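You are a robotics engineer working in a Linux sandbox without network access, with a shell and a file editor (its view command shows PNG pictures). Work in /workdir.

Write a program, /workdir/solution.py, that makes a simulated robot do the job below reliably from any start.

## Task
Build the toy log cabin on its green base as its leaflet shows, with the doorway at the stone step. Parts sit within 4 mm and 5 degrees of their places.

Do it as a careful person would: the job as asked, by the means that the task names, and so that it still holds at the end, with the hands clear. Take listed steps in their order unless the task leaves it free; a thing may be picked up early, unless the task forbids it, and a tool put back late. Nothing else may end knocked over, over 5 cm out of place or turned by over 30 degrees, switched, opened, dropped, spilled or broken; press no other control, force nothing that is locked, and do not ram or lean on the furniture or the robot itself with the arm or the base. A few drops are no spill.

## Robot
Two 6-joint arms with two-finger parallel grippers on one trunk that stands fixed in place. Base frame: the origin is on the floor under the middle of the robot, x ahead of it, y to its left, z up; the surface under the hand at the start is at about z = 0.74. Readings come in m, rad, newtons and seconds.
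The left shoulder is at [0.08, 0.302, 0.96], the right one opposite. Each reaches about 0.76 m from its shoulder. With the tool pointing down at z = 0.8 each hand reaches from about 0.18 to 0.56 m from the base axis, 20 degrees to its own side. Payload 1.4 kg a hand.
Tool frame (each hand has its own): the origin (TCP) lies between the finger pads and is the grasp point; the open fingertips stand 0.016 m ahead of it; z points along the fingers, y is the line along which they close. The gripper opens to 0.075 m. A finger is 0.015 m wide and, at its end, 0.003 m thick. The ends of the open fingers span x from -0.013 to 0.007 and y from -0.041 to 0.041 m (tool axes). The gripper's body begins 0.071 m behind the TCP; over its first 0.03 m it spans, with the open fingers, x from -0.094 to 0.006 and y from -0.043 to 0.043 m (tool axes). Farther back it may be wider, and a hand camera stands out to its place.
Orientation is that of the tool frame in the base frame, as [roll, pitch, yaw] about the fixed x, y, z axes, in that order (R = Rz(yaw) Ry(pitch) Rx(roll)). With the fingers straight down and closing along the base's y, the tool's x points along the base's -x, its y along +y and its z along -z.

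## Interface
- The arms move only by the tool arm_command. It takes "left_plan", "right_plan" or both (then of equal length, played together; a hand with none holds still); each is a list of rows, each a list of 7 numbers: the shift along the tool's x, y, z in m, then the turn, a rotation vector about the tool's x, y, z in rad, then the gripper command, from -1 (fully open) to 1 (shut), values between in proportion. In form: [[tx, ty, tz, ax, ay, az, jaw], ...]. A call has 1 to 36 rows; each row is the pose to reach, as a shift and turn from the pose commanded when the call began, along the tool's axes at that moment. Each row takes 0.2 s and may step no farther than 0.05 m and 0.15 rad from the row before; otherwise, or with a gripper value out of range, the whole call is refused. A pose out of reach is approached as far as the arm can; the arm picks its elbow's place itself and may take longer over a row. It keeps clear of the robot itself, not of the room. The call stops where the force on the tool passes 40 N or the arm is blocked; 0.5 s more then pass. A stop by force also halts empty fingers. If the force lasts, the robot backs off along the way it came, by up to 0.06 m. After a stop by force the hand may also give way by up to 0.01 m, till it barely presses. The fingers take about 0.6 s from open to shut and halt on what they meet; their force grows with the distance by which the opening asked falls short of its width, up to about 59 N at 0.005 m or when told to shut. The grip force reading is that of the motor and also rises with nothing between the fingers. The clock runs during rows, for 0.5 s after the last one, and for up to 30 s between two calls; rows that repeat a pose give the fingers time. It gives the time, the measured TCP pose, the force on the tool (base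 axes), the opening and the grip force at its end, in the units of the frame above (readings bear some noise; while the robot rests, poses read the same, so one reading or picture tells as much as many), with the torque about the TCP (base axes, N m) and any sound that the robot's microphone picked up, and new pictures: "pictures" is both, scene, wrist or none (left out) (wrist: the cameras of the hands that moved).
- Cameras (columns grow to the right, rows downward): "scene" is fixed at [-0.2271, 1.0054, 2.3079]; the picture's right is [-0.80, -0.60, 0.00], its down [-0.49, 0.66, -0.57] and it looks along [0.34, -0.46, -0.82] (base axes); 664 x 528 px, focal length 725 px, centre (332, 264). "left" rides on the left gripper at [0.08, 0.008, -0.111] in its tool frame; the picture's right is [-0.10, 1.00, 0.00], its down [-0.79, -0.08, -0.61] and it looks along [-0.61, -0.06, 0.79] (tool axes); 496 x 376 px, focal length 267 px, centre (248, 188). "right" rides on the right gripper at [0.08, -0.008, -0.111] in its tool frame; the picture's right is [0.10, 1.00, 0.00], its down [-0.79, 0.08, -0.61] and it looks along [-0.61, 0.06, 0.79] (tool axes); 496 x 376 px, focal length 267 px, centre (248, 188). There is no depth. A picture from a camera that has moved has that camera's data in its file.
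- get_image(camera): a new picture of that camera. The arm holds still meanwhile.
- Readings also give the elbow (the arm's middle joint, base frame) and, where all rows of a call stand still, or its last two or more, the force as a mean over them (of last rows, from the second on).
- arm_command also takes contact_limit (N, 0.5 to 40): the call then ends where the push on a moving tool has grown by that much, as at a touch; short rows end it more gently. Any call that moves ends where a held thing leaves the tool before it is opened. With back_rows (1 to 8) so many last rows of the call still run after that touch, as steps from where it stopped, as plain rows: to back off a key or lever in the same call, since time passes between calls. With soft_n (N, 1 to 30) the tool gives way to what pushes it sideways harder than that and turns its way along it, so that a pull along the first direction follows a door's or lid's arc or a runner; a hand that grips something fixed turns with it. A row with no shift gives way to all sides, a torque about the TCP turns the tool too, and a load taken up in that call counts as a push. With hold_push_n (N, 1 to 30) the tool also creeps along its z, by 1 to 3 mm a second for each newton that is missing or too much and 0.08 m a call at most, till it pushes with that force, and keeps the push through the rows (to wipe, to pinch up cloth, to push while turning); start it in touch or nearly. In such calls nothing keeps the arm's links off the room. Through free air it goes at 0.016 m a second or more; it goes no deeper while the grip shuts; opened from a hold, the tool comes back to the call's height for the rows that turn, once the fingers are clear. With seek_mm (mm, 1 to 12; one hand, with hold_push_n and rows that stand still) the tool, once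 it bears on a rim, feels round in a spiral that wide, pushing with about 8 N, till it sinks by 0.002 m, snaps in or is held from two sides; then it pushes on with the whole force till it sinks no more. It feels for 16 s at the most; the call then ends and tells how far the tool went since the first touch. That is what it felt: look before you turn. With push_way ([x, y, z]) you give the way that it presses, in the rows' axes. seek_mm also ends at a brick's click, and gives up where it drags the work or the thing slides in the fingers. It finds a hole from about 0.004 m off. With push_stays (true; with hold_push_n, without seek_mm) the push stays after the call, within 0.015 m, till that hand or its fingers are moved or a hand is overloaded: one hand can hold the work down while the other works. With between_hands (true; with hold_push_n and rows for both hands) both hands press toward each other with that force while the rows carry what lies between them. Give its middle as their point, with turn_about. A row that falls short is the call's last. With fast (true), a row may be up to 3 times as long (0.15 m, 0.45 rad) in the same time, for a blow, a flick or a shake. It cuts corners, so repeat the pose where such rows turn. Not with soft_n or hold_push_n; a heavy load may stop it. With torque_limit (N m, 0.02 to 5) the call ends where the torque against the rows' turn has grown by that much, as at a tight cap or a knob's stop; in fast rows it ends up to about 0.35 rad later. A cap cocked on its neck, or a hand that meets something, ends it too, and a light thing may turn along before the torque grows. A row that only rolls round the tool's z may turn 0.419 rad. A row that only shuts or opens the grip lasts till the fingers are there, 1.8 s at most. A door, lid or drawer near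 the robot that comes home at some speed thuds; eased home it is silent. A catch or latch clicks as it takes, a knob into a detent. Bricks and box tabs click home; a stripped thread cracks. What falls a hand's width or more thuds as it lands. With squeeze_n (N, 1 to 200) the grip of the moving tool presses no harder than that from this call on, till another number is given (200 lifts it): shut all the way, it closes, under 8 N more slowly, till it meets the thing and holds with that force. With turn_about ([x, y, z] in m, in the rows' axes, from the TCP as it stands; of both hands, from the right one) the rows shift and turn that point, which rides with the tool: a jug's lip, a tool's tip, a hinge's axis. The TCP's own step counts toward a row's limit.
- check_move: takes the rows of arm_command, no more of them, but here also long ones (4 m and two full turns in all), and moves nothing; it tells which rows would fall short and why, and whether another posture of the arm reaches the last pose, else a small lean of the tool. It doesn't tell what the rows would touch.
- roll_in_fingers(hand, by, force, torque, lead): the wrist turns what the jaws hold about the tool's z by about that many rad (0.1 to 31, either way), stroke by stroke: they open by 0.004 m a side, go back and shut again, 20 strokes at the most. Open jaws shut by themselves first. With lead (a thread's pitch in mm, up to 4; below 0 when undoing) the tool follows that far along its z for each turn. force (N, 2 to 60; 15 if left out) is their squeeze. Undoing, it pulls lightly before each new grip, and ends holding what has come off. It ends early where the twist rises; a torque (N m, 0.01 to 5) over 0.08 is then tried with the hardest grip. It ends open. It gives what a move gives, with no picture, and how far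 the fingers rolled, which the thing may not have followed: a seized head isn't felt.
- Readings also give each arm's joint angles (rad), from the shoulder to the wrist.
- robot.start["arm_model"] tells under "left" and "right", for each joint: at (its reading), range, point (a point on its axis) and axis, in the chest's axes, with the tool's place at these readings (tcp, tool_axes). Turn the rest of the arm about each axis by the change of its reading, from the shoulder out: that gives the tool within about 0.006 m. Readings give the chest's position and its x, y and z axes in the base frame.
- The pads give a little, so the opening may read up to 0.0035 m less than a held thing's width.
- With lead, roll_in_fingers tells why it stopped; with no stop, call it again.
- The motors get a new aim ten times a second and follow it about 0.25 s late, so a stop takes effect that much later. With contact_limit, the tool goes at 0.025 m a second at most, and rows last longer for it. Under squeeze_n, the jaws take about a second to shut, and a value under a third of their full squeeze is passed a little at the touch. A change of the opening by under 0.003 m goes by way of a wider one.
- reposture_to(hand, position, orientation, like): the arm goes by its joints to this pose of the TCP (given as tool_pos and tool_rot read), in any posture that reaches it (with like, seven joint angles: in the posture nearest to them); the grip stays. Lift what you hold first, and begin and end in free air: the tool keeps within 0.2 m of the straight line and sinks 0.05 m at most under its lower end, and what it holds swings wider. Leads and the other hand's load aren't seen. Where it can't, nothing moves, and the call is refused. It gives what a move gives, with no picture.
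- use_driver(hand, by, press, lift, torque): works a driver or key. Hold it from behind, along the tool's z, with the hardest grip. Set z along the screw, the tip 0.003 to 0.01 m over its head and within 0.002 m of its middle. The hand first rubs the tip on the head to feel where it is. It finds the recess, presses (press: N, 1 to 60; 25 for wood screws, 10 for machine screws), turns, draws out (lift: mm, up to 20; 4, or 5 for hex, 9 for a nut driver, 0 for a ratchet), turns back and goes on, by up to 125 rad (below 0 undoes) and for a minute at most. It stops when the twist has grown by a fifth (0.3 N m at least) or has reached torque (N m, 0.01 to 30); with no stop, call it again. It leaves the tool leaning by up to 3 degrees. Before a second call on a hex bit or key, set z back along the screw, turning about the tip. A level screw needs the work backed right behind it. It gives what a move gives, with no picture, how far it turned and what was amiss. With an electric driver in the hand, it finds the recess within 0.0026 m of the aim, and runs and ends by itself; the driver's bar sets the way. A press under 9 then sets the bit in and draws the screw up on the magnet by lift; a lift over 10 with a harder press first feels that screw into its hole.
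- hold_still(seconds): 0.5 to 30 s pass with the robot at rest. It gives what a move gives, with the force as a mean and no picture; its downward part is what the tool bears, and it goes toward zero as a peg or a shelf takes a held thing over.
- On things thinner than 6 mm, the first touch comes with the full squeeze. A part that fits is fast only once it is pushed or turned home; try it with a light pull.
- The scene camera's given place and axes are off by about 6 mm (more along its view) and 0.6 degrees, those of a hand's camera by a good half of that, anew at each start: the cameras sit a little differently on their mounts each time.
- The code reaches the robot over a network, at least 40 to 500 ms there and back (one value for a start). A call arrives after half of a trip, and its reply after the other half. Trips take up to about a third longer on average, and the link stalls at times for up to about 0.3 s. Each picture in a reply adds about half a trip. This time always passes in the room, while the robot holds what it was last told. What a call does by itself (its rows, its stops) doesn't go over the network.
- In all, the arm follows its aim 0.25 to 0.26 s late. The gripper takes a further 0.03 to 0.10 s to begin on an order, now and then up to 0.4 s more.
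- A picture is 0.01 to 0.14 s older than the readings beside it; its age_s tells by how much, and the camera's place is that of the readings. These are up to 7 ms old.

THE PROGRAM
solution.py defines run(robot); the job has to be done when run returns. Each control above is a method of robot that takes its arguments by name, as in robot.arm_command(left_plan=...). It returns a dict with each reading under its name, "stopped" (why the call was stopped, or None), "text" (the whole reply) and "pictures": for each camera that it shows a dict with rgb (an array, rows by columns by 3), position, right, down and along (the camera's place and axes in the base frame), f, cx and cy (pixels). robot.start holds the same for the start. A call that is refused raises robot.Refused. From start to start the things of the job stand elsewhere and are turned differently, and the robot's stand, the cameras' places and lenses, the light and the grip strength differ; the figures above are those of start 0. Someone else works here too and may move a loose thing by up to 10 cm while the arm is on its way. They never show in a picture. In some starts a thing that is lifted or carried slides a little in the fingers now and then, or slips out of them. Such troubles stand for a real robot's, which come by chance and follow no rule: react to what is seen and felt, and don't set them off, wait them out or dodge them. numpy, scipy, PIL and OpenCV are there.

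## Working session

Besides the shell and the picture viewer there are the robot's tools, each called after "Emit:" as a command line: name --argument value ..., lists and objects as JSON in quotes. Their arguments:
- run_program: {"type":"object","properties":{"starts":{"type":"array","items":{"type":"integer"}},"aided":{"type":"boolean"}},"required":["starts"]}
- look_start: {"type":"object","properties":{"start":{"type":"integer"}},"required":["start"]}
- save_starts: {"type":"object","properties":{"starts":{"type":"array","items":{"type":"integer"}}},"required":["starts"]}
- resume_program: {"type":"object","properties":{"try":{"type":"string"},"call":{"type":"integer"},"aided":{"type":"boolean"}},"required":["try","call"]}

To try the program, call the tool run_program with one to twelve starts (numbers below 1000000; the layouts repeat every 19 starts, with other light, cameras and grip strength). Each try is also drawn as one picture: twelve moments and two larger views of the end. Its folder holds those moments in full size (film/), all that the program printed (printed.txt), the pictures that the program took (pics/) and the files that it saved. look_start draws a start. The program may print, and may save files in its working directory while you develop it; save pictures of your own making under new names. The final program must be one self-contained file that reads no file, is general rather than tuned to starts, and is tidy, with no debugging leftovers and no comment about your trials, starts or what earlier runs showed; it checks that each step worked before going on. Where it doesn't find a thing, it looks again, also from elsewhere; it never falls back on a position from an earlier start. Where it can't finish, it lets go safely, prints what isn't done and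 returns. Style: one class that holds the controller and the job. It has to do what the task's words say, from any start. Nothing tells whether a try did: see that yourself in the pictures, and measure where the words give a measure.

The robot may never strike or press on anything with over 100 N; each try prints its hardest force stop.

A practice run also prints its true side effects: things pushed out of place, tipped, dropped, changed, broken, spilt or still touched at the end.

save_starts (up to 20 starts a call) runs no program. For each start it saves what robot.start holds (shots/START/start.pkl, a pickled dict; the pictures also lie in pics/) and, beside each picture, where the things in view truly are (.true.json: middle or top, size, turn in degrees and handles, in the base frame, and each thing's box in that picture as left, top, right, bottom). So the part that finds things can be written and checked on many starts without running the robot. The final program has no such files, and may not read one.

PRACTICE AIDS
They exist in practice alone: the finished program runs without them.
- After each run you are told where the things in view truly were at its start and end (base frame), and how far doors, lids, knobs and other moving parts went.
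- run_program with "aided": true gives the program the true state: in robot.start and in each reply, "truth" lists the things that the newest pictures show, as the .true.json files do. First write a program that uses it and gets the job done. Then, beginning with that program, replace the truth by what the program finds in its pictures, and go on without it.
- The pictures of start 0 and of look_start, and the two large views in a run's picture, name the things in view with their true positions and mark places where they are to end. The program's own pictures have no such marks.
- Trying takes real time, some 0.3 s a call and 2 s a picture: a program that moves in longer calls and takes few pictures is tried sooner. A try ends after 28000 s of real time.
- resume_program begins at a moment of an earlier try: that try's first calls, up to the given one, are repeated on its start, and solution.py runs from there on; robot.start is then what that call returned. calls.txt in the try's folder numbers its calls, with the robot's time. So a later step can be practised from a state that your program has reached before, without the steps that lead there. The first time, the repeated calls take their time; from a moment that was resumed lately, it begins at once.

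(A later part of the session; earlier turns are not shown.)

```bash
cd /workdir && cat src/a_geometry.py src/b_vision.py
```

```text
"""Builds the toy log cabin.

The hand cameras are matched against models of the parts, edge by edge. One Kalman filter
holds the places of the parts together with the errors of the arms and the camera mounts.
Each part is gripped so that both its pick and its place are in reach, steered over its seat
by sight, lowered, and checked after the fingers have let go.
"""
from collections import Counter, defaultdict
from contextlib import suppress
from functools import lru_cache
from itertools import accumulate, product

import cv2
import numpy as np
from numpy.linalg import inv, norm

MM = 1e-3
DEG = np.pi / 180
TABLE_Z, TABLE_FRONT = 0.74, 0.13
UP = np.array([0.0, 0.0, 1.0])
CROSS = np.cross(np.eye(3), np.eye(3)[:, None]).reshape(3, 9)


class Record:
    """Named values."""

    def __init__(self, **values):
        vars(self).update(values)


# Rigid motions. A pose is a 4 x 4 matrix, a twist is a shift followed by a rotation vector.

def skew(v):
    return (v @ CROSS).reshape(*v.shape, 3)


def unit(v):
    return v / np.maximum(norm(v, axis=-1, keepdims=True), 1e-12)


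def pose(shift=(0, 0, 0), turn=(0, 0, 0)):
    shift, turn = np.broadcast_arrays(np.asarray(shift, float), np.asarray(turn, float))
    angle, k = norm(turn, axis=-1)[..., None, None] / np.pi, skew(turn)
    result = np.tile(np.eye(4), (*shift.shape[:-1], 1, 1))
    result[..., :3, :3] += np.sinc(angle) * k + np.sinc(angle / 2) ** 2 / 2 * (k @ k)
    result[..., :3, 3] = shift
    return result


def turned(axis, degrees):
    return pose(turn=np.multiply.outer(np.asarray(degrees) * DEG, np.eye(3)['xyz'.index(axis)]))


def moved(start, twist):
    twist = np.asarray(twist, float)
    return start @ pose(twist[..., :3], twist[..., 3:])


def twist_to(start, end):
    """The twist, in the axes of start, that leads from start to end."""
    d = inv(start) @ end
    sine = (d[..., [2, 0, 1], [1, 2, 0]] - d[..., [1, 2, 0], [2, 0, 1]]) / 2
    cosine = (d[..., 0, 0] + d[..., 1, 1] + d[..., 2, 2] - 1) / 2
    angle = np.arctan2(norm(sine, axis=-1), cosine)
    return np.concatenate([d[..., :3, 3], unit(sine + 1e-15) * angle[..., None]], -1)


def adjoint(frame):
    turn = frame[:3, :3]
    return np.block([[turn, skew(frame[:3, 3]) @ turn], [np.zeros((3, 3)), turn]])


def carry(frame, points):
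    """Points (n x 3) given in a frame, or in each of many, in the axes of its parent."""
    return points @ np.swapaxes(frame[..., :3, :3], -1, -2) + frame[..., None, :3, 3]


def spread(x, y, z, roll, pitch, yaw):
    """A size for each way of moving, given in mm and degrees."""
    return np.array([x * MM, y * MM, z * MM, roll * DEG, pitch * DEG, yaw * DEG])


# Shapes: unions of convex pieces, drawn up in mm.

TABLE, GREEN, WOOD, BROWN, RED, GREY, STONE, FINGER, HIDDEN = range(9)


def piece(low, high, colour):
    """The convex solid between two polygons with matching corners."""
    low, high = np.array(low) * MM, np.array(high) * MM
    middle, count = (low + high).mean(0) / 2, len(low)
    sides = unit(np.cross(np.roll(low, -1, 0) - low, high - low))
    sides *= np.sign(((low - middle) * sides).sum(1))[:, None]
    cap = unit(np.cross(low[1] - low[0], low[2] - low[0]))
    cap = np.tile(cap * np.sign((high[0] - low[0]) @ cap), (count, 1))
    normals = np.vstack([sides, -cap[0], cap[0]])
    edges = np.stack([np.vstack([low, low, high]),
                      np.vstack([high, np.roll(low, -1, 0), np.roll(high, -1, 0)]),
                      np.vstack([sides, sides, sides]),
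                      np.vstack([np.roll(sides, 1, 0), -cap, cap])], 1)
    return Record(corners=np.vstack([low, high]), normals=normals, edges=edges, colour=colour,
                  offsets=(normals * np.vstack([low, low[0], high[0]])).sum(1))


def prism(outline, axis, span, colour, at=(0, 0, 0)):
    outline = np.array(outline, float)
    return piece(*[np.insert(outline, axis, end, 1) + at for end in span], colour)


def block(x, y, z, colour):
    return prism([(x[0], y[0]), (x[1], y[0]), (x[1], y[1]), (x[0], y[1])], 2, z, colour)


def both(size):
    return (-size, size)


def box_round(pieces):
    corners = np.vstack([p.corners for p in pieces]) / MM
    return block(*zip(corners.min(0), corners.max(0)), HIDDEN)


def shape(pieces, hulls=None, turns=2):
    """The hulls stand for the shape in tests for room, and the first of them is its bulk."""
    hulls = hulls or [box_round(pieces)]
    corners = np.unique(np.vstack([p.corners for p in pieces]).round(6), axis=0)
    bulk = corners[depth_in(hulls[0], corners) > -0.1 * MM]
    low, high = corners.min(0), corners.max(0)
    return Record(pieces=pieces, hulls=hulls, corners=corners, bulk=bulk, low=low, high=high,
                  edges=np.vstack([p.edges for p in pieces]), colour=pieces[0].colour,
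                  symmetries=turned('z', np.arange(turns) * 360 / turns))


def depth_in(part, points):
    """How deep each point lies inside a convex piece; below zero outside."""
    return (part.offsets - points @ part.normals.T).min(-1)


def log_pieces(half, notches, axis=0, at=(0, 0, 0), bottom=-99):
    """A round log with flats, and with notches from above and below."""
    cuts = [-half, *[notch + side for notch in notches for side in both(11.25)], half]
    pieces = []
    for i, span in enumerate(zip(cuts, cuts[1:])):
        top, corners = (4.75, 5) if i % 2 else (9.5, 9)
        angles = np.linspace(*np.arcsin(np.array([max(-top, bottom), top]) / 10.45), corners)
        side = 10.45 * np.c_[np.cos(angles), np.sin(angles)]
        pieces.append(prism(np.vstack([side, side[::-1] * [-1, 1]]), axis, span, WOOD, at))
    return pieces


def base_shape():
    plate = block(both(110), (-105, 85), (0, 20), GREEN)
    step = block(both(21.5), (-73.6, -54.4), (20, 26), STONE)
    path = block(both(12), (-104, -73.6), (20, 21), HIDDEN)
    sills = [log_pieces(67, both(40), 1, (x, 0, 22.2), -2.2) for x in both(55)]
    return shape([plate, step, path, *sills[0], *sills[1]], [plate, step, *map(box_round, sills)])


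def gable_shape():
    slope = [(6.8, 4), (66.2, 4), (66.2, 15), (6.8, 49.4)]
    lip = [(66.2, 4), (76, 4), (76, 18.5), (70, 21.7), (66.2, 15)]
    foot = [(51.3, 0), (76, 0), (76, 4), (51.3, 4)]
    pieces = [block(both(6.8), both(8.9), (4, 39.1), BROWN), block(both(28.7), both(8.9), (0, 4), BROWN)]
    pieces += [prism(np.array(outline) * [side, 1], 1, both(8.9), BROWN)
               for side in both(1) for outline in (slope, lip, foot)]
    half = np.array([(76, 0), (76, 19), (70, 22), (7, 50)])
    return shape(pieces, [prism(np.vstack([half, half[::-1] * [-1, 1]]), 1, both(8.9), HIDDEN)])


def ridge_shape():
    beam = [block(both(82), both(6), (3.8, 21.7), BROWN)]
    beam += [block(x, both(6), (0, 3.8), BROWN) for x in ((-82, -65.5), both(44.5), (65.5, 82))]
    peg = block(both(3.3), both(3.3), (21.7, 33.5), BROWN)
    return shape([*beam, peg], [box_round(beam), peg])


def roof_shape():
    ribs = [block((x - 2.7, x + 2.7), both(33.25), (4.8, 12.1), RED) for x in range(-76, 77, 38)]
    cleats = [block((x - 3.5, x + 3.5), both(27.6), (-6.4, 0), RED) for x in both(39.7)]
    return shape([block(both(82), both(33.25), (0, 4.8), RED), *ribs, *cleats])


def chimney_shape():
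    pieces, cap = [block(both(10.9), both(10.9), (0, 25.9), GREY)], (25.9, 30.5)
    for rim in ((4.15, 13), (-13, -4.15)):
        pieces += [block(rim, both(13), cap, GREY), block(both(4.15), rim, cap, GREY)]
    return shape(pieces, turns=4)


def stand_shape(outline, half):
    solid = [prism(outline, 1, both(half), HIDDEN)]
    return shape(solid, solid)


SHAPES = {'long log': shape(log_pieces(82, both(55))), 'medium log': shape(log_pieces(67, both(40))),
          'short log': shape(log_pieces(27, [0])), 'gable': gable_shape(), 'ridge beam': ridge_shape(),
          'roof panel': roof_shape(), 'chimney': chimney_shape(), 'base': base_shape(),
          'leaflet': stand_shape([(0, 0), (300, 0), (150, 285)], 215),
          'unseen': stand_shape([(0, 0), (600, 0), (160, 300)], 400),
          'robot': shape([block((-200, 170), both(440), (795, 855), HIDDEN)])}

# Sections of a finger: z, front x, back x, and inner and outer y beyond half the opening.
FINGER_SECTIONS = np.array([[16, 5.2, -5.1, 0, 2.6], [11.9, 5.5, -10.4, 0, 3.2],
                            [-10.6, 5.2, -29.2, 0.6, 7.5], [-30, 5.6, -43.3, 1.4, 15.2],
                            [-54, 4.9, -57, 2, 26]])


def finger_rings(width, side):
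    return np.array([[(x, side * (y + width / MM / 2), z)
                      for x, y in ((front, inner), (back, inner), (back, outer), (front, outer))]
                     for z, front, back, inner, outer in FINGER_SECTIONS])


@lru_cache(64)
def hand_shape(width):
    rings = [finger_rings(width, side) for side in both(1)]
    return shape([piece(a, b, FINGER) for ring in rings for a, b in zip(ring, ring[1:])]
                 + [block((-94, 7), both(75), (-100, -54), HIDDEN)])


@lru_cache(64)
def hand_balls(width):
    """Centres and radii of balls that stand for the hand in tests for room, the fingers first."""
    balls = []
    for side in both(1):
        rings = finger_rings(width, side) + [0, 0, 3]
        for ring in np.vstack([rings, (rings[1:-1] + rings[2:]) / 2]):
            count = int((ring[0, 0] - ring[1, 0]) / 8) + 2
            balls += [(*p, 0) for a, b in (ring[:2], ring[2:]) for p in np.linspace(a, b, count)]
    reach = max(43, width / MM / 2 + 20)
    balls += [(x, y, z, 11) for x in np.linspace(-86, -2, 6) for y in np.linspace(-reach, reach, 6)
              for z in (-72, -88)]
    balls += [(84, 0, -115, 19), (50, 0, -115, 10), (20, 0, -115, 10), (-44, 0, -130, 38)]
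    return np.array(balls) * MM


# Vision. A tone is (log red/green, log green/blue, log brightness), with the lit table's
# brightness as zero.

TONES = np.array([(-0.17, -0.05, -0.3), (-0.08, 0.72, -0.3), (0.4, 0.72, -0.2), (0.5, 0.5, -0.8),
                  (1.0, 0.25, -0.7), (0.13, 0.18, -0.8), (0.12, 0.18, 0.1), (0.16, 0.24, -1.1)])
SHADING = np.array([0.06, 0.14, -0.4])
TONE_METRIC = inv(np.outer(SHADING, SHADING) + np.diag([0.06, 0.12, 0.25]) ** 2)


def tone(rgb):
    logs = np.log(rgb + 5)
    return np.stack([logs[..., 0] - logs[..., 1], logs[..., 1] - logs[..., 2],
                     np.log(rgb.mean(-1) + 12)], -1)


def colour_cast(picture):
    """What has to be taken off a camera's tones, judged from the table."""
    tones = tone(cv2.blur(picture['rgb'].astype(np.float32), (5, 5))).reshape(-1, 3)
    table = tones[(tones[:, 0] < -0.08) & (tones[:, 1] < 0.1)]
    if len(table) < 5000:
        return np.array([0, 0, 4.9])
    lit = table[table[:, 2] >= np.median(table[:, 2])]
    return np.median(lit, 0) - (-0.19, -0.1, 0)


def make_view(picture, cast):
    rgb = picture['rgb'].astype(np.float32)
    a, b, light = np.moveaxis(tone(cv2.GaussianBlur(rgb, (0, 0), 0.7)) - cast, -1, 0)
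    labels = np.full(a.shape, GREY, np.uint8)
    labels[a < -0.03 - 0.07 * light] = TABLE
    warm = a > 0.22 - 0.12 * light
    labels[warm] = np.where(b - a + 0.25 * light > 0.08, WOOD, BROWN)[warm]
    labels[(b - 2 * a > 0.5) & (b > 0.3)] = GREEN
    labels[(a > 0.5) & (b < 1.1 * a - 0.4)] = RED
    return Record(rgb=rgb, labels=labels, light=light, focal=picture['f'],
                  centre=np.array([picture['cx'], picture['cy']]), size=np.array(a.shape[::-1]))


def project(view, points):
    return points[..., :2] / np.maximum(points[..., 2:], 0.005) * view.focal + view.centre


def rays(view, pixels):
    return np.c_[(pixels - view.centre) / view.focal, np.ones(len(pixels))]


def ground(view, camera, pixels, height):
    """Where the rays through these pixels meet a level plane."""
    ways = rays(view, pixels) @ camera[:3, :3].T
    return camera[:3, 3] + ways * ((height - camera[2, 3]) / np.minimum(ways[:, 2:], -0.02))


def sample(image, pixels):
    pixels = (pixels - 0.5).astype(np.float32)
    return cv2.remap(image, pixels[..., 0], pixels[..., 1], cv2.INTER_LINEAR,
                     borderMode=cv2.BORDER_REPLICATE)


def grown(mask, pixels):
    """A mask made wider, or narrower if pixels is negative."""
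    disc = cv2.getStructuringElement(cv2.MORPH_ELLIPSE, (2 * abs(pixels) + 1,) * 2)
    return (cv2.dilate if pixels > 0 else cv2.erode)(mask.astype(np.uint8), disc) > 0


def silhouette(view, solid, place):
    """The pixels that a shape covers. Here and below, places are in the camera's frame."""
    mask = np.zeros(view.labels.shape, np.uint8)
    for part in solid.pieces:
        corners = carry(place, part.corners)
        if corners[:, 2].max() > 0.02:
            hull = cv2.convexHull(((project(view, corners) - 0.5) * 8).astype(np.int32))
            cv2.fillConvexPoly(mask, hull, 1, shift=3)
    return mask > 0


def behind_robot(view, camera):
    """The pixels in which the robot's own shoulder plate shows."""
    ways = rays(view, np.argwhere(view.labels >= 0)[:, ::-1] + 0.5) @ camera[:3, :3].T
    sides = np.array([SHAPES['robot'].low, SHAPES['robot'].high]) - camera[:3, 3]
    one, other = sides[..., None] / (ways.T + 1e-12)
    entry = np.minimum(one, other).max(0)
    return ((entry > 0) & (entry < np.maximum(one, other).min(0))).reshape(view.labels.shape)


def cast_rays(view, solids, places, pixels):
    """Depth, shape, colour and normal of what lies nearest behind each pixel."""
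    ways, count = rays(view, pixels), len(pixels)
    depth, owner = np.full(count, 9.0), np.full(count, -1)
    colour, normal = np.full(count, TABLE), np.zeros((count, 3))

    def within(among, corners):
        box = project(view, corners)
        return among[((pixels[among] >= box.min(0)) & (pixels[among] <= box.max(0))).all(1)]

    for i, (solid, place) in enumerate(zip(solids, places)):
        near = within(np.arange(count), carry(place, solid.corners))
        eye = inv(place)[:3, 3]
        for part in solid.pieces if len(near) else ():
            k = within(near, carry(place, part.corners))
            if not len(k):
                continue
            normals = part.normals @ place[:3, :3].T
            slope = ways[k] @ normals.T + 1e-12
            crossing = (part.offsets - part.normals @ eye) / slope
            entries = np.where(slope < 0, crossing, -9)
            entry = entries.max(1)
            hit = (entry > 0.01) & (entry < depth[k]) & (entry < np.where(slope > 0, crossing, 9).min(1))
            k = k[hit]
            depth[k], owner[k], colour[k] = entry[hit], i, part.colour
            normal[k] = normals[entries[hit].argmax(1)]
    return depth, owner, colour, normal


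def edge_points(view, solid, place, spacing):
    """Points along the contours and creases that face the camera, and their normals in the picture."""
    start, end, one, other = np.moveaxis(solid.edges, 1, 0)
    to_eye = inv(place)[:3, 3] - start
    first, second = (to_eye * one).sum(1) > 0, (to_eye * other).sum(1) > 0
    depth = carry(place, (start + end) / 2)[:, 2]
    shown = np.flatnonzero((first != second) | (first & ((one * other).sum(1) < 0.7)))
    length = norm(end - start, axis=1)[shown] * view.focal / np.maximum(depth[shown], 0.06)
    counts = (length / spacing + shown * 0.618 % 1).astype(int)
    edge = np.repeat(shown, counts)
    along = (np.arange(len(edge)) - np.repeat(counts.cumsum() - counts, counts) + 0.5) / np.repeat(counts, counts)
    points = start[edge] + along[:, None] * (end - start)[edge]
    seen = carry(place, points)
    pixels = project(view, seen)
    way = project(view, carry(place, points + MM * unit(end - start)[edge])) - pixels
    keep = ((seen[:, 2] > 0.03) & (pixels > 4).all(1) & (pixels < view.size - 4).all(1)
            & (norm(way, axis=1) * seen[:, 2] > 0.35 * MM * view.focal))
    return points[keep], seen[keep], unit(way[keep])[:, ::-1] * [-1, 1]


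def visible_edges(view, solids, places):
    """The edge points that nothing hides, with the colours expected on their two sides."""
    found = [edge_points(view, solid, place, 3) for solid, place in zip(solids, places)]
    body = np.repeat(np.arange(len(found)), [len(f[0]) for f in found])
    points, seen, normals = (np.concatenate(x) for x in zip(*found))
    pixels = project(view, seen)
    probes = np.vstack([pixels + step * normals for step in (-0.15, 0.15, -2.2, 2.2)])
    depth, owner, colour, normal = (x.reshape(4, len(body), *x.shape[1:])
                                    for x in cast_rays(view, solids, places, probes))

    def same(i, j):
        return (colour[i] == colour[j]) & ((normal[i] * normal[j]).sum(1) > 0.7)

    ahead = seen[:, 2] - depth[:2]
    shown = (ahead * abs((normal[:2] * unit(seen)).sum(-1)) < 0.4 * MM).all(0) & (owner[:2] == body).any(0)
    step = ~same(0, 1) | (owner[0] != owner[1]) | (abs(depth[0] - depth[1]) > 3 * MM)
    alone = np.where(colour[0] != colour[1], (colour[:2] == colour[2:]).all(0), same(0, 2) & same(1, 3))
    on_finger = (colour == FINGER).any(0)
    finger_rim = (body == 0) & (colour[0] != colour[1])
    keep = shown & step & alone & (colour != HIDDEN).all(0) & (~on_finger | finger_rim)
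    keep &= ~view.blocked[tuple(pixels.astype(int).T[::-1])]
    for side, step in enumerate(both(7)):
        x, y = np.clip(pixels + step * normals, 0, view.size - 1).astype(int).T
        backdrop = finger_rim & (colour[side] == TABLE) & (view.labels[y, x] != GREY)
        colour[side, backdrop] = view.labels[y, x][backdrop]
    contrast = TONES[colour[1, keep]] - TONES[colour[0, keep]]
    gap = (contrast @ TONE_METRIC * contrast).sum(1)
    return Record(body=body[keep], points=points[keep], normals=normals[keep], coloured=gap > 9,
                  outward=(1.0 * (owner[0] == body) - (owner[1] == body))[keep],
                  filter=contrast @ TONE_METRIC / np.maximum(gap, 1)[:, None])


def find_edges(view, edges, pixels, reach):
    """How far along its normal each edge lies from the given pixel, and how clear it is (0 to 1)."""
    steps = np.arange(-reach - 3, reach + 3.1, 0.5)
    lines = pixels[:, None] + steps[:, None] * edges.normals[:, None]
    along = edges.normals[:, None, ::-1] * [1, -1]
    profile = sum(sample(view.rgb, lines + side * along) for side in (-1, 0, 1)) / 3
    tones = tone(profile)
    change = tones[:, 4:] - tones[:, :-4]
    rise = np.where(edges.coloured[:, None], (change * edges.filter[:, None]).sum(-1),
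                    1.5 * abs(change[..., 2]))
    rise, left, right, offsets = rise[:, 4:-4], rise[:, 3:-5], rise[:, 5:-3], steps[6:-6]
    rise = np.where((rise >= right) & (rise > left), rise, 0)
    best = (np.minimum(rise, 0.6) * np.exp(-(offsets / reach) ** 2)).argmax(1)
    row = np.arange(len(best))

    # The edge lies where the colour is an even mix of the colours on its two sides.
    window = profile[row[:, None], best[:, None] + 6 + np.arange(-4, 5)]
    mix = (window[:, :1] + window[:, -1:]) / 2
    level = np.where(edges.coloured[:, None], ((tone(window) - tone(mix)) * edges.filter[:, None]).sum(-1),
                     ((window - mix) * (window[:, -1:] - mix)).sum(-1))
    crosses = (level[:, :-1] <= 0) & (level[:, 1:] > 0)
    k = np.where(crosses, abs(np.arange(8) - 3.5), 9).argmin(1)
    share = level[row, k] / np.minimum(level[row, k] - level[row, k + 1], -1e-9)
    clear = np.clip((rise[row, best] - 0.12) / 0.25, 0, 1) * crosses.any(1)
    return np.where(clear > 0, offsets[best] + (k - 4 + share) / 2, 0), clear


def edge_motion(view, edges, places):
    """The pixel of each edge point, and how a twist of its body moves it along its normal."""
    frames = places[edges.body]
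    seen = carry(frames, edges.points[:, None])[:, 0]
    slope = np.c_[edges.normals, -(edges.normals * seen[:, :2]).sum(1) / seen[:, 2]] * view.focal / seen[:, 2:]
    slope = (slope[:, None] @ frames[:, :3, :3])[:, 0]
    return project(view, seen), np.c_[slope, np.cross(edges.points, slope)]


def overlap(view, worth, corners, places):
    """The sum of worth under the convex outline of these corners, for each of several places."""
    sums = []
    for outline in np.clip(project(view, carry(places, corners)) - 0.5, -2000, 2000):
        low = np.clip(outline.min(0).astype(int), 0, view.size - 1)
        high = np.clip(outline.max(0).astype(int) + 2, low + 1, view.size)
        mask = np.zeros((high - low)[::-1], np.uint8)
        cv2.fillConvexPoly(mask, cv2.convexHull(((outline - low) * 8).astype(np.int32)), 1, shift=3)
        sums.append(np.vdot(worth[low[1]:high[1], low[0]:high[0]], mask))
    return np.array(sums)


def climb(view, worth, corners, place, steps):
    """Moves a shape by ever smaller twists for as long as its overlap grows."""
    steps = np.vstack([np.zeros(6), steps, -steps])
    for scale in (1, 0.5, 0.25, 0.12):
        for _ in range(15):
            places = moved(place, steps * scale)
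            scores = overlap(view, worth, corners, places)
            place = places[scores.argmax()]
            if scores.argmax() == 0:
                break
    return scores.max(), place


def colour_worth(view, colour, unknown):
    """How much each pixel speaks for a thing of this colour lying there."""
    table = np.full(HIDDEN, -1, np.float32)
    if colour in (WOOD, BROWN):
        table[[WOOD, BROWN]] = 0.5
    elif colour == GREEN:
        table[[WOOD, BROWN, RED, GREY]] = 0
    table[colour] = 1
    return table[view.labels] * ~unknown


def recognise(view, camera, blob, unknown, kinds):
    """The kind of loose part that covers a blob best: its share of the blob, its name and its pose."""
    outside = np.where(view.labels == GREY, -0.1, 1) * ~grown(blob, 1)
    worth = (np.where(blob, 1, -outside) * ~unknown).astype(np.float32)
    pixels = np.argwhere(blob)[:, ::-1] + 0.5
    guesses = []
    for kind in kinds:
        solid = SHAPES[kind]
        middle = solid.bulk.mean(0)[2]
        centre = ground(view, camera, pixels, TABLE_Z - solid.low[2] + middle).mean(0) - middle * UP
        places = inv(camera) @ pose(centre) @ turned('z', np.arange(0, 180, 10))
        place = places[overlap(view, worth, solid.bulk, places).argmax()]
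        score, place = climb(view, worth, solid.bulk, place, np.diag(spread(6, 6, 0, 0, 0, 5))[[0, 1, 5]])
        hue = (view.labels[blob] == solid.colour).mean()
        fits = carry(camera @ place, solid.bulk)[:, 0].min() > TABLE_FRONT
        guesses.append((fits * score / len(pixels) - 0.1 * (1 - hue), kind, camera @ place))
    return max(guesses, key=lambda guess: guess[0])


def recognise_base(view, camera, unknown):
    """The base's place in the camera's frame; its sills and its step tell which way round it lies."""
    solid, worth = SHAPES['base'], colour_worth(view, GREEN, unknown)
    green = grown(grown((view.labels == GREEN) & ~unknown, -3), 3)
    centre = np.median(ground(view, camera, np.argwhere(green)[:, ::-1], TABLE_Z + 0.02), 0) - 0.02 * UP
    grid = np.argwhere(~unknown[::3, ::3]) * 3
    labels, guesses = view.labels[tuple(grid.T)], []
    for place in inv(camera) @ pose(centre) @ turned('z', np.arange(0, 360, 30)):
        place = climb(view, worth, solid.bulk, place, np.diag(spread(20, 20, 0, 0, 0, 8))[[0, 1, 5]])[1]
        place = climb(view, worth, solid.bulk, place, np.diag(spread(6, 6, 6, 2, 2, 2)))[1]
        colours = cast_rays(view, [solid], [place], grid[:, ::-1] + 0.5)[2]
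        guesses.append((((colours == GREEN) != (labels == GREEN)).sum() / max((colours == GREEN).sum(), 1), place))
    return min(guesses, key=lambda guess: guess[0])


def support(edges, slopes, found, body):
    """The share of a body's edges that were found, for the way of moving where it is least."""
    mine = edges.body == body
    rows = slopes[mine] * spread(1, 1, 1, 1, 1, 1) * np.where(edges.coloured[mine], 1, 0.4)[:, None]
    every, some = (rows.T @ (rows * share) + 10 * np.eye(6) for share in (1, found[mine, None]))
    return np.linalg.eigvals(inv(every) @ some).real.min() * min(mine.sum() / 20, 1)


def is_gone(absence, backing):
    """Whether so much ground shows in a body's outline, and so few of its edges, that it isn't there."""
    return (absence > 0.2 + 0.3 * backing) & (backing < 0.7)


def normal_equations(edges, slopes, miss, weight, count):
    """Least squares for the twists of all bodies. Blur may make each outline a little fat or thin."""
    information, pull = np.zeros((count, 6, count, 6)), np.zeros((count, 6))
    terms = np.c_[slopes, miss, edges.outward]
    for body in range(count):
        mine = edges.body == body
        sums = terms[mine].T @ (terms * weight[:, None])[mine]
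        sums -= np.outer(sums[7], sums[7]) / (sums[7, 7] + 0.25 ** -2)
        information[body, :, body], pull[body] = sums[:6, :6], sums[:6, 6]
    return information.reshape(6 * count, -1), pull.ravel()
```

```bash
cd /workdir && cat src/c_arms.py src/d_job.py src/e_class.py
```

```text
# The arms. Their readings list seven joints, of which six move.

JOINTS = [0, 1, 3, 4, 5, 6]
DOWN = turned('y', 180)
STRIDE, CREEP = 0.042, 0.009
LEAST_BEND, TRAVEL_BEND = 0.55, 0.8
SHOULDER = np.eye(6)[1]
SIGHT = np.linspace((70, 0, -95, 5), (20, 0, -20, 5), 4) * MM
SAG = np.array([1, 4, 3, 0, 0, 0]) * 1e-3
PLAY = np.array([2, 3, 0.5, 6, 5, 13]) * 1e-3
DRIFT = np.array([3, 3, 4, 6, 6, 7]) * 1e-3
ARM_ERRORS = np.r_[[0.04] * 6, [1e-4, 0.02, 0.02, 0.04, 0.04, 1e-4], PLAY / 3 + 1e-3, DRIFT]


def squared_up(columns, position):
    left, _, right = np.linalg.svd(columns)
    result = pose(position)
    result[:3, :3] = left @ right
    return result


def arm_chain(start, name):
    model = start['arm_model'][name]
    chest = squared_up(np.transpose(start['chest axes']), start['chest position'])
    at, limits, points, axes = (np.array(model[key])[JOINTS] for key in ('at', 'range', 'point', 'axis'))
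    points, axes = carry(chest, points), unit(axes @ chest[:3, :3].T)
    screws = np.zeros((6, 4, 4))
    screws[:, :3, :3], screws[:, :3, 3] = skew(axes), np.cross(points, axes)
    return Record(at=at, limits=limits + [0.1, -0.1], points=points, axes=axes, screws=screws,
                  tool=chest @ squared_up(np.transpose(model['tool_axes']), model['tcp']))


def camera_mount(side):
    return squared_up([[-0.0977 * side, -0.7865, -0.6098], [0.9952, -0.0772 * side, -0.0599 * side],
                       [0, -0.6128, 0.7903]], [0.0804, 0.0077 * side, -0.1103])


def forward(chain, angles):
    """The tool's pose, its twist for each joint's turn (as columns), and a point on each joint."""
    turn = (angles - chain.at)[..., None, None]
    turns = np.eye(4) + np.sin(turn) * chain.screws + (1 - np.cos(turn)) * (chain.screws @ chain.screws)
    links = np.stack(list(accumulate(np.moveaxis(turns, -3, 0), np.matmul)), -3)
    tool = links[..., -1, :, :] @ chain.tool
    points = carry(links, chain.points[:, None])[..., 0, :]
    axes = (links[..., :3, :3] @ chain.axes[..., None])[..., 0]
    shifts = np.cross(axes, tool[..., None, :3, 3] - points)
    twists = np.concatenate([shifts @ tool[..., :3, :3], axes @ tool[..., :3, :3]], -1)
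    return tool, np.swapaxes(twists, -1, -2), points


def joint_limits(chain, bend=LEAST_BEND):
    """The lowest and highest angles to use. With its elbow nearly straight an arm swings."""
    return np.maximum(chain.limits[:, 0], [-9, -9, bend, -9, -9, -9]), chain.limits[:, 1]


def inverse(chain, goals, bend):
    """The joint angles that come nearest to each tool pose, and whether they reach it."""
    layout, goals = goals.shape[:-2], goals.reshape(-1, 4, 4)
    low, high = joint_limits(chain, bend)
    way = goals[:, :2, 3] - chain.points[0, :2]
    angles = np.tile([0, 0.7, 1.4, 0.8, 1.57, 0], (len(goals), 1))
    angles[:, 0] = np.arctan2(way[:, 1], way[:, 0]) * chain.axes[0, 2]
    weights = np.array([1, 1, 1, 0.3, 0.3, 0.3])
    busy, misses = np.arange(len(goals)), np.zeros((len(goals), 6))
    for _ in range(24):
        tool, twists, _ = forward(chain, angles[busy])
        misses[busy] = twist_to(tool, goals[busy]) * weights
        rows, miss = np.swapaxes(twists, 1, 2) * weights, misses[busy, :, None]
        rows *= np.where((rows @ miss)[..., 0] > 0, angles[busy] < high, angles[busy] > low)[..., None]
        step = np.linalg.solve(rows @ np.swapaxes(rows, 1, 2) + 2e-4 * np.eye(6), rows @ miss)[..., 0]
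        size = abs(step).max(1)
        angles[busy] = np.clip(angles[busy] + step / np.maximum(1, size[:, None] / 0.4), low, high)
        busy = busy[size > 1e-4]
    return angles.reshape(*layout, 6), norm(misses, axis=1).reshape(layout) < 0.3 * MM


def joint_readings(chain, reply, name):
    """An arm's joint angles, refined by the finer reading of its tool's pose."""
    angles = np.array(reply[name + '_joint angles'])[JOINTS]
    roll, pitch, yaw = pose(turn=np.diag(reply[name + '_tool_rot']))
    tool, twists, _ = forward(chain, angles)
    miss = twist_to(tool, pose(reply[name + '_tool_pos']) @ yaw @ pitch @ roll)
    rows = twists.T * [60, 60, 60, 1.5, 1.5, 1.5]
    return angles + np.linalg.solve(rows @ twists + np.eye(6), rows @ miss)


def dead_band(chain, angles):
    """How far a command has to lead each joint to move it. Friction grows with the load."""
    points = forward(chain, angles)[2][:, :2]
    return np.r_[5, 62 * norm(points[4] - points[1:3], axis=1), 17.5, 15.5, 13.5] * 1e-3


def jitter(angles):
    """How far each joint is apt to miss a small move."""
    return np.array([2.3, 6, 14 / min(angles[2], 1.6) ** 2, 3.5, 2.2, 2]) * 1e-3


def joint_steps(chain, start, end, step):
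    """Joint angles from start to end, so close that the tool steps no farther than a row may."""
    speeds = forward(chain, np.linspace(start, end, 5))[1] @ (end - start)
    rows = max(norm(speeds[:, :3], axis=1).max() / step, norm(speeds[:, 3:], axis=1).max() / 0.14,
               abs(end - start)[2] / (0.14 * start[2] * end[2]))
    return list(np.linspace(start, end, int(rows + 0.99) + 1)[1:])


def error_terms(chain, angles, lag):
    """How each joint's offset, sag, backlash and drift add to its reading."""
    tool, twists, _ = forward(chain, angles)
    return np.hstack([np.eye(6), np.diag(tool[2, :3] @ twists[:3]), -np.diag(lag), np.eye(6)])


def hand_pose(position, yaw, lean=0, roll=0):
    """A tool pose; at zero angles it points down with its camera toward -x. It leans toward +x."""
    return pose(position) @ turned('z', yaw) @ turned('x', roll) @ turned('y', -np.asarray(lean)) @ DOWN


def carry_balls(frames, balls):
    """Like carry, for balls (x, y, z, radius)."""
    points = carry(frames, balls[..., :3])
    return np.concatenate([points, np.broadcast_to(balls[..., 3:], (*points.shape[:-1], 1))], -1)


def part_balls(solid):
    """Points spread over the box round a part, as balls of no size."""
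    x, y, z = zip(solid.low, solid.high)
    return np.array([(*point, 0) for point in product(np.linspace(*x, 9), np.linspace(*y, 3), z)])


def room_between(clouds, obstacles):
    """For several clouds of balls, the gap between each ball and the nearest (shape, pose)."""
    gaps = np.full(clouds.shape[:2], 0.05)
    low, high = (clouds[..., :3] - clouds[..., 3:]).min(1), (clouds[..., :3] + clouds[..., 3:]).max(1)
    for solid, place in obstacles:
        corners = carry(place, solid.corners)
        near = ((corners.max(0) + 0.03 > low) & (corners.min(0) - 0.03 < high)).all(1)
        local = carry(inv(place), clouds[near, :, :3])
        for hull in solid.hulls:
            gaps[near] = np.minimum(gaps[near], -depth_in(hull, local) - clouds[near, :, 3])
    return gaps


# The room. The table is mapped in small square cells.

CELL = 0.005
CELL_X, CELL_Y = np.arange(TABLE_FRONT, 0.9, CELL), np.arange(-0.66, 0.66, CELL)
CELLS = np.array([(x, y, TABLE_Z) for x in CELL_X for y in CELL_Y])
IN_REACH = (np.hypot(CELLS[:, 0] - 0.06, abs(CELLS[:, 1]) - 0.28) < 0.76) & (CELLS[:, 0] > 0.17)


def level(place, height):
    """The upright pose at this height that is nearest to a given one."""
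    return pose((*place[:2, 3], height), (0, 0, np.arctan2(place[1, 0], place[0, 0])))


def levelling(place):
    """Turns a twist from the axes of a pose into those of the upright pose nearest to it."""
    return adjoint(inv(level(place, place[2, 3])) @ place)


def leaflet_place(table):
    """Finds the leaflet's front edge in a map that is above zero where the table shows."""
    table = np.sign(table).reshape(len(CELL_X), -1).astype(np.float32)
    offsets = np.stack(np.mgrid[-56:57, -56:57, :1], -1)[:, :, 0] * CELL
    guesses = []
    for yaw in range(-30, 31, 2):
        x, y, _ = np.moveaxis(offsets @ turned('z', yaw)[:3, :3], -1, 0)
        pattern = np.where((x > 0) & (abs(y) < 0.21), -1, 1) * (abs(x) < 0.03) * (abs(y) < 0.25)
        scores = cv2.filter2D(table, -1, pattern.astype(np.float32), borderType=cv2.BORDER_CONSTANT).ravel()
        scores *= (CELLS[:, 0] > 0.45) & (abs(CELLS[:, 1]) < 0.3)
        guesses.append((scores.max() / abs(pattern).sum(), pose(CELLS[scores.argmax()]) @ turned('z', yaw)))
    return max(guesses, key=lambda guess: guess[0])


# The cabin, in the steps of its leaflet. Its frame is that of the base, with the stone step at -y.

KINDS = ['long log', 'medium log', 'short log', 'gable', 'ridge beam', 'roof panel', 'chimney']


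def new_stage(hover, rim, depth, capture, tolerance):
    """A stretch of a part's way down, by its heights over the seat: where it is lined up to this tolerance,
    where it passes the rims that take in offsets up to capture (in x and in y), and where it then has to get.
    """
    return Record(hover=hover * MM, rim=np.array([*rim, 0, *rim[:1] * 3]) * MM, depth=depth * MM,
                  capture=np.array(capture) * MM, tolerance=spread(*tolerance))


def new_fit(bearings, slack, margins, *stages):
    """How a part goes into its place: the points it rests on, the slack (x, y) it has there, the height
    under which it counts as down (one for each attempt it gets), and the stages of its way down.
    """
    return dict(bearings=np.array(bearings) * MM, slack=np.array([*slack, 0.3]) * MM,
                margins=np.array(margins) * MM, stages=[new_stage(*stage) for stage in stages])


def notch_fit(bearings, slack, tolerance):
    return new_fit(bearings, slack, (2.6, 3.6, 3.6, 3.6), (8.5, (3, 3), 1.2, (1.6, 1.6), tolerance))


FITS = {
    'long log': notch_fit([(x, 0, -4.75) for x in both(55)], (0.5, 0.5), (0.7, 0.7, 2, 3, 0.8, 0.45)),
    'medium log': notch_fit([(x, 0, -4.75) for x in both(40)], (0.5, 0.5), (0.7, 0.7, 2, 3, 1, 0.6)),
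    'short log': notch_fit([(0, 0, -4.75)], (0.5, 0.5), (0.8, 0.8, 2, 3, 2, 1.5)),
    'gable': notch_fit([(x, 0, 4) for x in both(40)], (1.5, 0.5), (0.7, 0.6, 2, 1.5, 1, 0.5)),
    'ridge beam': new_fit([(x, 0, 3.8) for x in both(55)], (0, 0), [2.6] + [3.6] * 6,
                          (17.5, (3.3, 10.3), 8.2, (3, 0.8), (0.55, 0.35, 2, 1.3, 0.8, 0.25)),
                          (6.5, (3.3, 3.3), 0, (1.2, 3), (0.45, 0.8, 3, 2.5, 0.8, 0.5))),
    'roof panel': new_fit([(x, 0, 0) for x in both(55)], (0, 0), [3.4] + [4.2] * 4,
                          (15, (7, 7), 2.2, (1.4, 2), (0.6, 0.8, 2.5, 2, 0.8, 0.5))),
    'chimney': new_fit([(0, 0, 0)], (0, 0), [2.6] + [3.6] * 4,
                       (18, (12, 12), 9, (0.9, 0.9), (0.4, 0.4, 2, 2, 2, 2)),
                       (4, (1, 1), 1.5, (0.9, 0.9), (0.7, 0.7, 2, 2, 2, 2)))}
ON_TABLE = Record(**new_fit([(0, 0, 0)], (0, 0), (4, 25), (8, (0, 0), 0.8, (4, 4), (3, 3, 4, 3, 1.5, 3))))


def new_seat(step, kind, position, yaw=0, slope=0):
    """A place in the cabin. A sloping part comes down a little steeper, which makes it narrower from above."""
    return Record(step=step, kind=kind, tilt=turned('x', slope / 12), **FITS[kind],
                  place=pose(np.array(position) * MM) @ turned('z', yaw) @ turned('x', slope))


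def cabin_seats():
    seats = []
    for step, z in ((2, 32.1), (4, 51.9)):
        seats += [new_seat(step, 'long log', (0, 40, z))]
        seats += [new_seat(step, 'short log', (x, -40, z)) for x in both(55)]
        seats += [new_seat(step + 1, 'medium log', (x, 0, z + 9.9), 90) for x in both(55)]
    seats += [new_seat(6, 'long log', (0, y, 71.7)) for y in both(40)]
    seats += [new_seat(7, 'gable', (x, 0, 72.3), 90) for x in both(55)]
    seats += [new_seat(8, 'ridge beam', (0, 0, 107.5))]
    seats += [new_seat(9, 'roof panel', (0, side * 37.1, 104.5), 0, -side * 30) for side in both(1)]
    return seats + [new_seat(10, 'chimney', (0, 0, 129.5))]


SEATS = cabin_seats()

# How far a seated part may shift when it is let go or knocked, and when a part above it is pushed.
KNOCK, JOLT = spread(1.2, 1.2, 2, 2, 1.5, 1.5), spread(0.4, 0.5, 0.05, 0.3, 0.05, 0.25)

# Grips. For each hold: its middle (x, y), the height of the fingertips, the hand's yaw in the
# part's frame, the width between the pads, and how much less good it is than the best.

OPEN = 0.075
SQUEEZE = 30
LEANS = (-30, -20, -10, 0, 10, 20, 30, 40, 45, 50, 55, 59)
HOLDS = {
    'long log': [(x, 0, -7.3, 0, 21, cost) for x, cost in ((-12, 0), (-30, 0.5), (15, 1.5), (-70, 4), (70, 5))],
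    'medium log': [(x, 0, -7.3, 0, 21, cost) for x, cost in ((-3, 0), (-18, 0.3), (15, 1), (-57, 4), (57, 5))],
    'short log': [(0, 0, -7.3, 90, 54, 0), (-20, 0, -7.3, 0, 21, 1), (0, 0, -7.3, 0, 21, 1),
                  (20, 0, -7.3, 0, 21, 1.5)],
    'gable': [(-14, 0, 18, 0, 17.8, 0), (-32, 0, 12, 0, 17.8, 0.5), (15, 0, 18, 0, 17.8, 1.5),
              (-10, 0, 34, 0, 17.8, 2), (-65, 0, 5, 0, 17.8, 4), (60, 0, 5, 0, 17.8, 5)],
    'ridge beam': [(-14, 0, 5, 0, 12, 0), (-30, 0, 5, 0, 12, 0.5), (15, 0, 5, 0, 12, 1.5),
                   (0, 0, 22.5, 90, 6.5, 4), (-72, 0, 4, 0, 12, 4), (-74, 0, 12, 0, 12, 5)],
    'roof panel': [(0, 0, 5, 90, 5.4, 0), (0, -15, 5, 90, 5.4, 0.7), (0, -26, 5, 90, 5.4, 3),
                   *[(x, y, 5, 90, 5.4, (abs(x) - y) / 20) for x in (-76, -38, 38, 76) for y in (0, -26)],
                   (-20, 0, -3.5, 0, 66.5, 2), (-55, 0, -3.5, 0, 66.5, 3)],
    'chimney': [(0, 0, 17, 0, 26, 0), (0, 0, 21, 0, 26, 2), (-6, 0, 21, 0, 26, 8)]}


def way_out(hands):
    """The steepest way up between the planes of a hand's pads."""
    across = hands[..., :3, 1]
    return unit(UP - across * across[..., 2:])


@lru_cache
def grips_for(kind):
    """All ways to hold a part, as poses of the tool in the part's frame.

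    The hand may lean, or roll round a log. It may also enter askew or rolled, so that the closing
    fingers swing or tip the part into line. Such grips, those at an end and those with much lean
    leave more doubt of how the part lies over its seat.
    """
    grips, height, steepest = [], SHAPES[kind].high[2] / MM, 40 if kind == 'roof panel' else 25
    for x, y, tips, yaw, width, cost in HOLDS[kind]:
        middle, rise = np.array([x, y, 0]) * MM, height - tips
        rounded = kind.endswith('log') and yaw == 0
        rolls = (8, 16, 24) if rounded else (16,) if abs(x) > 50 and width < 30 and yaw == 0 else ()
        slants = [(0, askew) for askew in (0, -30, -15, 15, 30)] + [(side * roll, 0) for roll in rolls for side in both(1)]
        for lean, (roll, askew) in product(LEANS, slants):
            tip = 0 if rounded else roll
            span = width / np.cos(askew * DEG) + (2.6 * rise + 12) * np.tan(abs(askew) * DEG) + abs(tip)
            if span > 68:
                continue
            opening = min(OPEN, round((span + 16 - abs(roll) * 0.35) / 2) * 2 * MM)
            tool = hand_pose((0, 0, 0), yaw, lean, roll)
            tool[:3, 3] = middle - carry(tool, np.array([[-1, 0, 10]]) * MM)[0]
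            balls = hand_balls(opening)
            lowest = carry(tool, balls[balls[:, 3] == 0, :3])[:, 2].min()
            tool[:3, 3] += way_out(tool) * ((tips - abs(roll) / 20) * MM - lowest) / way_out(tool)[2]
            entry = pose(middle) @ turned('z', askew) @ pose(-middle) @ tool
            grips.append(Record(tool=turned('x', -tip) @ tool, entry=entry, rise=rise * MM, width=width * MM,
                                least=max(width / 2, width - 5) * MM, opening=opening, rounded=rounded,
                                swings=bool(askew or tip),
                                doubt=(max(lean - steepest, 0) / 10) ** 2 + 6 * (abs(x) > 50) + 4 * bool(askew or tip),
                                label=(x, y, yaw, lean, roll, askew),  # DEV
                                cost=cost + ((lean - 5) / 28) ** 2 + (roll / 10) ** 2 + abs(askew + tip) / 5))
    return grips


def grip_values(kind, name):
    return np.array([getattr(grip, name) for grip in grips_for(kind)])


def next_aim(misses, stages, sight):
    """The offset from a seat that suits most of the errors of sight which the misses so far leave possible."""
    def fits(offset, capture):
        return (1 / (1 + np.exp(np.minimum(abs(offset - errors) - capture, 0.01) / (0.25 * MM)))).prod(-1)

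    errors = np.stack(np.mgrid[-12:13, -12:13], -1).reshape(-1, 2) * 0.25 * MM
    capture = np.min([stage.capture for stage in stages], 0)
    doubt = np.diag(capture / 2) ** 2 + np.outer(sight, sight) * (1.2 * MM) ** 2
    odds = np.exp(-(errors @ inv(doubt) * errors).sum(1) / 2)
    for offset, stage in misses:
        odds *= 1 - 0.9 * fits(offset, stage.capture)
    return errors[(fits(errors[:, None], capture) @ odds).argmax()]


def cheapest_of(moves):
    return min((move for move in moves if np.isfinite(move.cost)), key=lambda move: move.cost, default=None)


class GiveUp(Exception):
    """The job cannot be carried on."""


class Slipped(Exception):
    """A part has left the fingers."""


class CabinBuilder:
    """What is known of the arms and the parts, the means to move and look, and the job itself."""

    def __init__(self, robot):
        self.robot = robot
        self.mean, self.cov = np.zeros(0), np.zeros((0, 0))
        self.arms = [self.new_arm('left', 1), self.new_arm('right', -1)]
        self.base, self.parts, self.seats = None, [], SEATS
        self.interest, self.table = 1.0 * IN_REACH, np.zeros(len(CELLS))
        self.fixtures = [(SHAPES['robot'], np.eye(4)), (SHAPES['unseen'], pose((0.5, 0, TABLE_Z)))]
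        self.sides = np.array([-0.44, 0.56])
        self.setbacks, self.searched = Counter(), False
        self.random = np.random.default_rng(0)

    # The filter. A frame hangs on its parent by an anchor pose and a small, uncertain twist.

    def new_slot(self, sigma):
        slot = slice(len(self.mean), len(self.mean) + len(sigma))
        self.mean, self.cov = np.pad(self.mean, (0, len(sigma))), np.pad(self.cov, (0, len(sigma)))
        self.cov[slot, slot] = np.diag(sigma ** 2)
        return slot

    def new_frame(self, parent, anchor, sigma, **more):
        return Record(parent=parent, anchor=anchor, slot=self.new_slot(sigma), **more)

    def new_arm(self, name, side):
        start = self.robot.start
        chain = arm_chain(start, name)
        angles = joint_readings(chain, start, name)
        arm = Record(name=name, side=side, chain=chain, angles=angles, command=angles,
                     lag=np.zeros(6), push=np.zeros((2, 6)), opening=OPEN, width=start[name + '_width'],
                     held=None, parked=False, views=None, cast=colour_cast(start['pictures'][name]),
                     parent=self.new_frame(None, np.eye(4), spread(6, 6, 6, 0.4, 0.4, 0.4)),
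                     slot=self.new_slot(ARM_ERRORS))
        arm.hand = self.new_frame(arm, np.eye(4), spread(1.5, 1.5, 1.5, 0.5, 0.5, 0.5), kind='hand')
        arm.camera = self.new_frame(arm.hand, camera_mount(side), spread(2.5, 2.5, 4.5, 0.35, 0.35, 0.35))
        return arm

    def errors(self, arm, angles, lag):
        """What has to be added to an arm's joint readings, and the terms that make it up."""
        terms = error_terms(arm.chain, angles, lag)
        return terms @ self.mean[arm.slot] - PLAY * lag, terms

    def true_angles(self, arm):
        return arm.angles + self.errors(arm, arm.angles, arm.lag)[0]

    def local(self, frame):
        return moved(frame.anchor, self.mean[frame.slot])

    def locate(self, frame):
        """A frame's pose in the room, and how its twist depends on the filter's state."""
        if frame is None:
            return np.eye(4), np.zeros((6, len(self.mean)))
        if hasattr(frame, 'chain'):
            errors, terms = self.errors(frame, frame.angles, frame.lag)
            local, twists, _ = forward(frame.chain, frame.angles + errors)
            own = twists @ terms
        else:
            local, own = self.local(frame), np.eye(6)
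        place, effect = self.locate(frame.parent)
        effect = adjoint(inv(local)) @ effect
        effect[:, frame.slot] += own
        return place @ local, effect

    def place(self, frame):
        return self.locate(frame)[0]

    def relate(self, viewer, frames):
        """The poses of frames as seen from another, and how their twists depend on the state."""
        origin, by_viewer = self.locate(viewer)
        places, effects = zip(*map(self.locate, frames))
        places = inv(origin) @ np.array(places)
        return places, np.vstack([effect - adjoint(inv(place)) @ by_viewer
                                  for place, effect in zip(places, effects)])

    def loosen(self, frame, sigma):
        self.cov[frame.slot, frame.slot] += np.diag(sigma ** 2)

    def reset(self, frame, parent, anchor, sigma):
        frame.parent, frame.anchor = parent, anchor
        self.mean[frame.slot] = self.cov[frame.slot] = self.cov[:, frame.slot] = 0
        self.loosen(frame, sigma)

    def hand_over(self, frame, parent):
        """Hangs a frame on another parent and keeps all that is known of it."""
        places, effect = self.relate(parent, [frame])
        change = np.eye(len(self.mean))
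        change[frame.slot] = effect
        frame.parent, frame.anchor = parent, places[0]
        self.mean[frame.slot] = 0
        self.cov = change @ self.cov @ change.T

    def gain(self, effect, information):
        return self.cov @ effect.T @ inv(np.eye(len(effect)) + information @ effect @ self.cov @ effect.T)

    def cov_after(self, effect, information):
        gain = self.gain(effect, information)
        kept = np.eye(len(self.mean)) - gain @ information @ effect
        cov = kept @ self.cov @ kept.T + gain @ information @ gain.T
        return (cov + cov.T) / 2

    def assume(self, viewer, frame, place, sigma):
        """Takes in that a frame has this pose as seen from another."""
        (seen,), effect = self.relate(viewer, [frame])
        information = np.diag(sigma ** -2)
        self.mean = self.mean + self.gain(effect, information) @ information @ twist_to(seen, place)
        self.cov = self.cov_after(effect, information)

    # Looking.

    def match(self, view, arm, bodies, trust, reaches, prior):
        """Fits the state to a picture's edges. Gives each body's support and edges found, and the covariance."""
        solids = [body.solid for body in bodies]
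        places, effect = self.relate(arm.camera, bodies)
        for reach in reaches:
            edges = visible_edges(view, solids, places)
            start = edge_motion(view, edges, places)[0]
            offsets, clear = find_edges(view, edges, start, reach)
            for _ in range(3):
                pixels, slopes = edge_motion(view, edges, places)
                miss = offsets - ((pixels - start) * edges.normals).sum(1)
                weight = clear * trust[edges.body] * (edges.coloured | (reach < 5))
                weight = weight / (1 + (2 * miss / reach) ** 2) ** 2
                weight /= (1 + np.bincount(edges.body, weight)[edges.body] / 60) * (reach / 2) ** 2
                information, pull = normal_equations(edges, slopes, miss, weight, len(bodies))
                gain = self.gain(effect, information)
                self.mean = prior + gain @ (pull + information @ effect @ (self.mean - prior))
                places, effect = self.relate(arm.camera, bodies)
        found = (clear > 0) & (abs(miss) < 1.3)
        self.shown = Record(edges=edges, pixels=pixels, miss=miss, clear=clear, found=found)  # DEV
        return Record(support=np.array([support(edges, slopes, found, i) for i in range(len(bodies))]),
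                      found=np.bincount(edges.body, found, len(bodies)), cov=self.cov_after(effect, information))

    def outline(self, view, arm, body):
        return silhouette(view, body.solid, inv(self.place(arm.camera)) @ self.place(body))

    def view_from(self, arm, picture):
        """A picture made ready for use. The robot's trunk and the hand hide some of it."""
        view, arm.hand.solid = make_view(picture, arm.cast), hand_shape(round(arm.width, 4))
        view.blocked = behind_robot(view, self.place(arm.camera))
        view.hidden = grown(view.blocked | self.outline(view, arm, arm.hand), 4)
        view.hidden[250:] = True
        return view

    def fit_fingers(self, arm, picture):
        view = self.view_from(arm, picture)
        self.cov = self.match(view, arm, [arm.hand], np.ones(1), (24, 16, 10, 6, 3, 2), self.mean).cov
```

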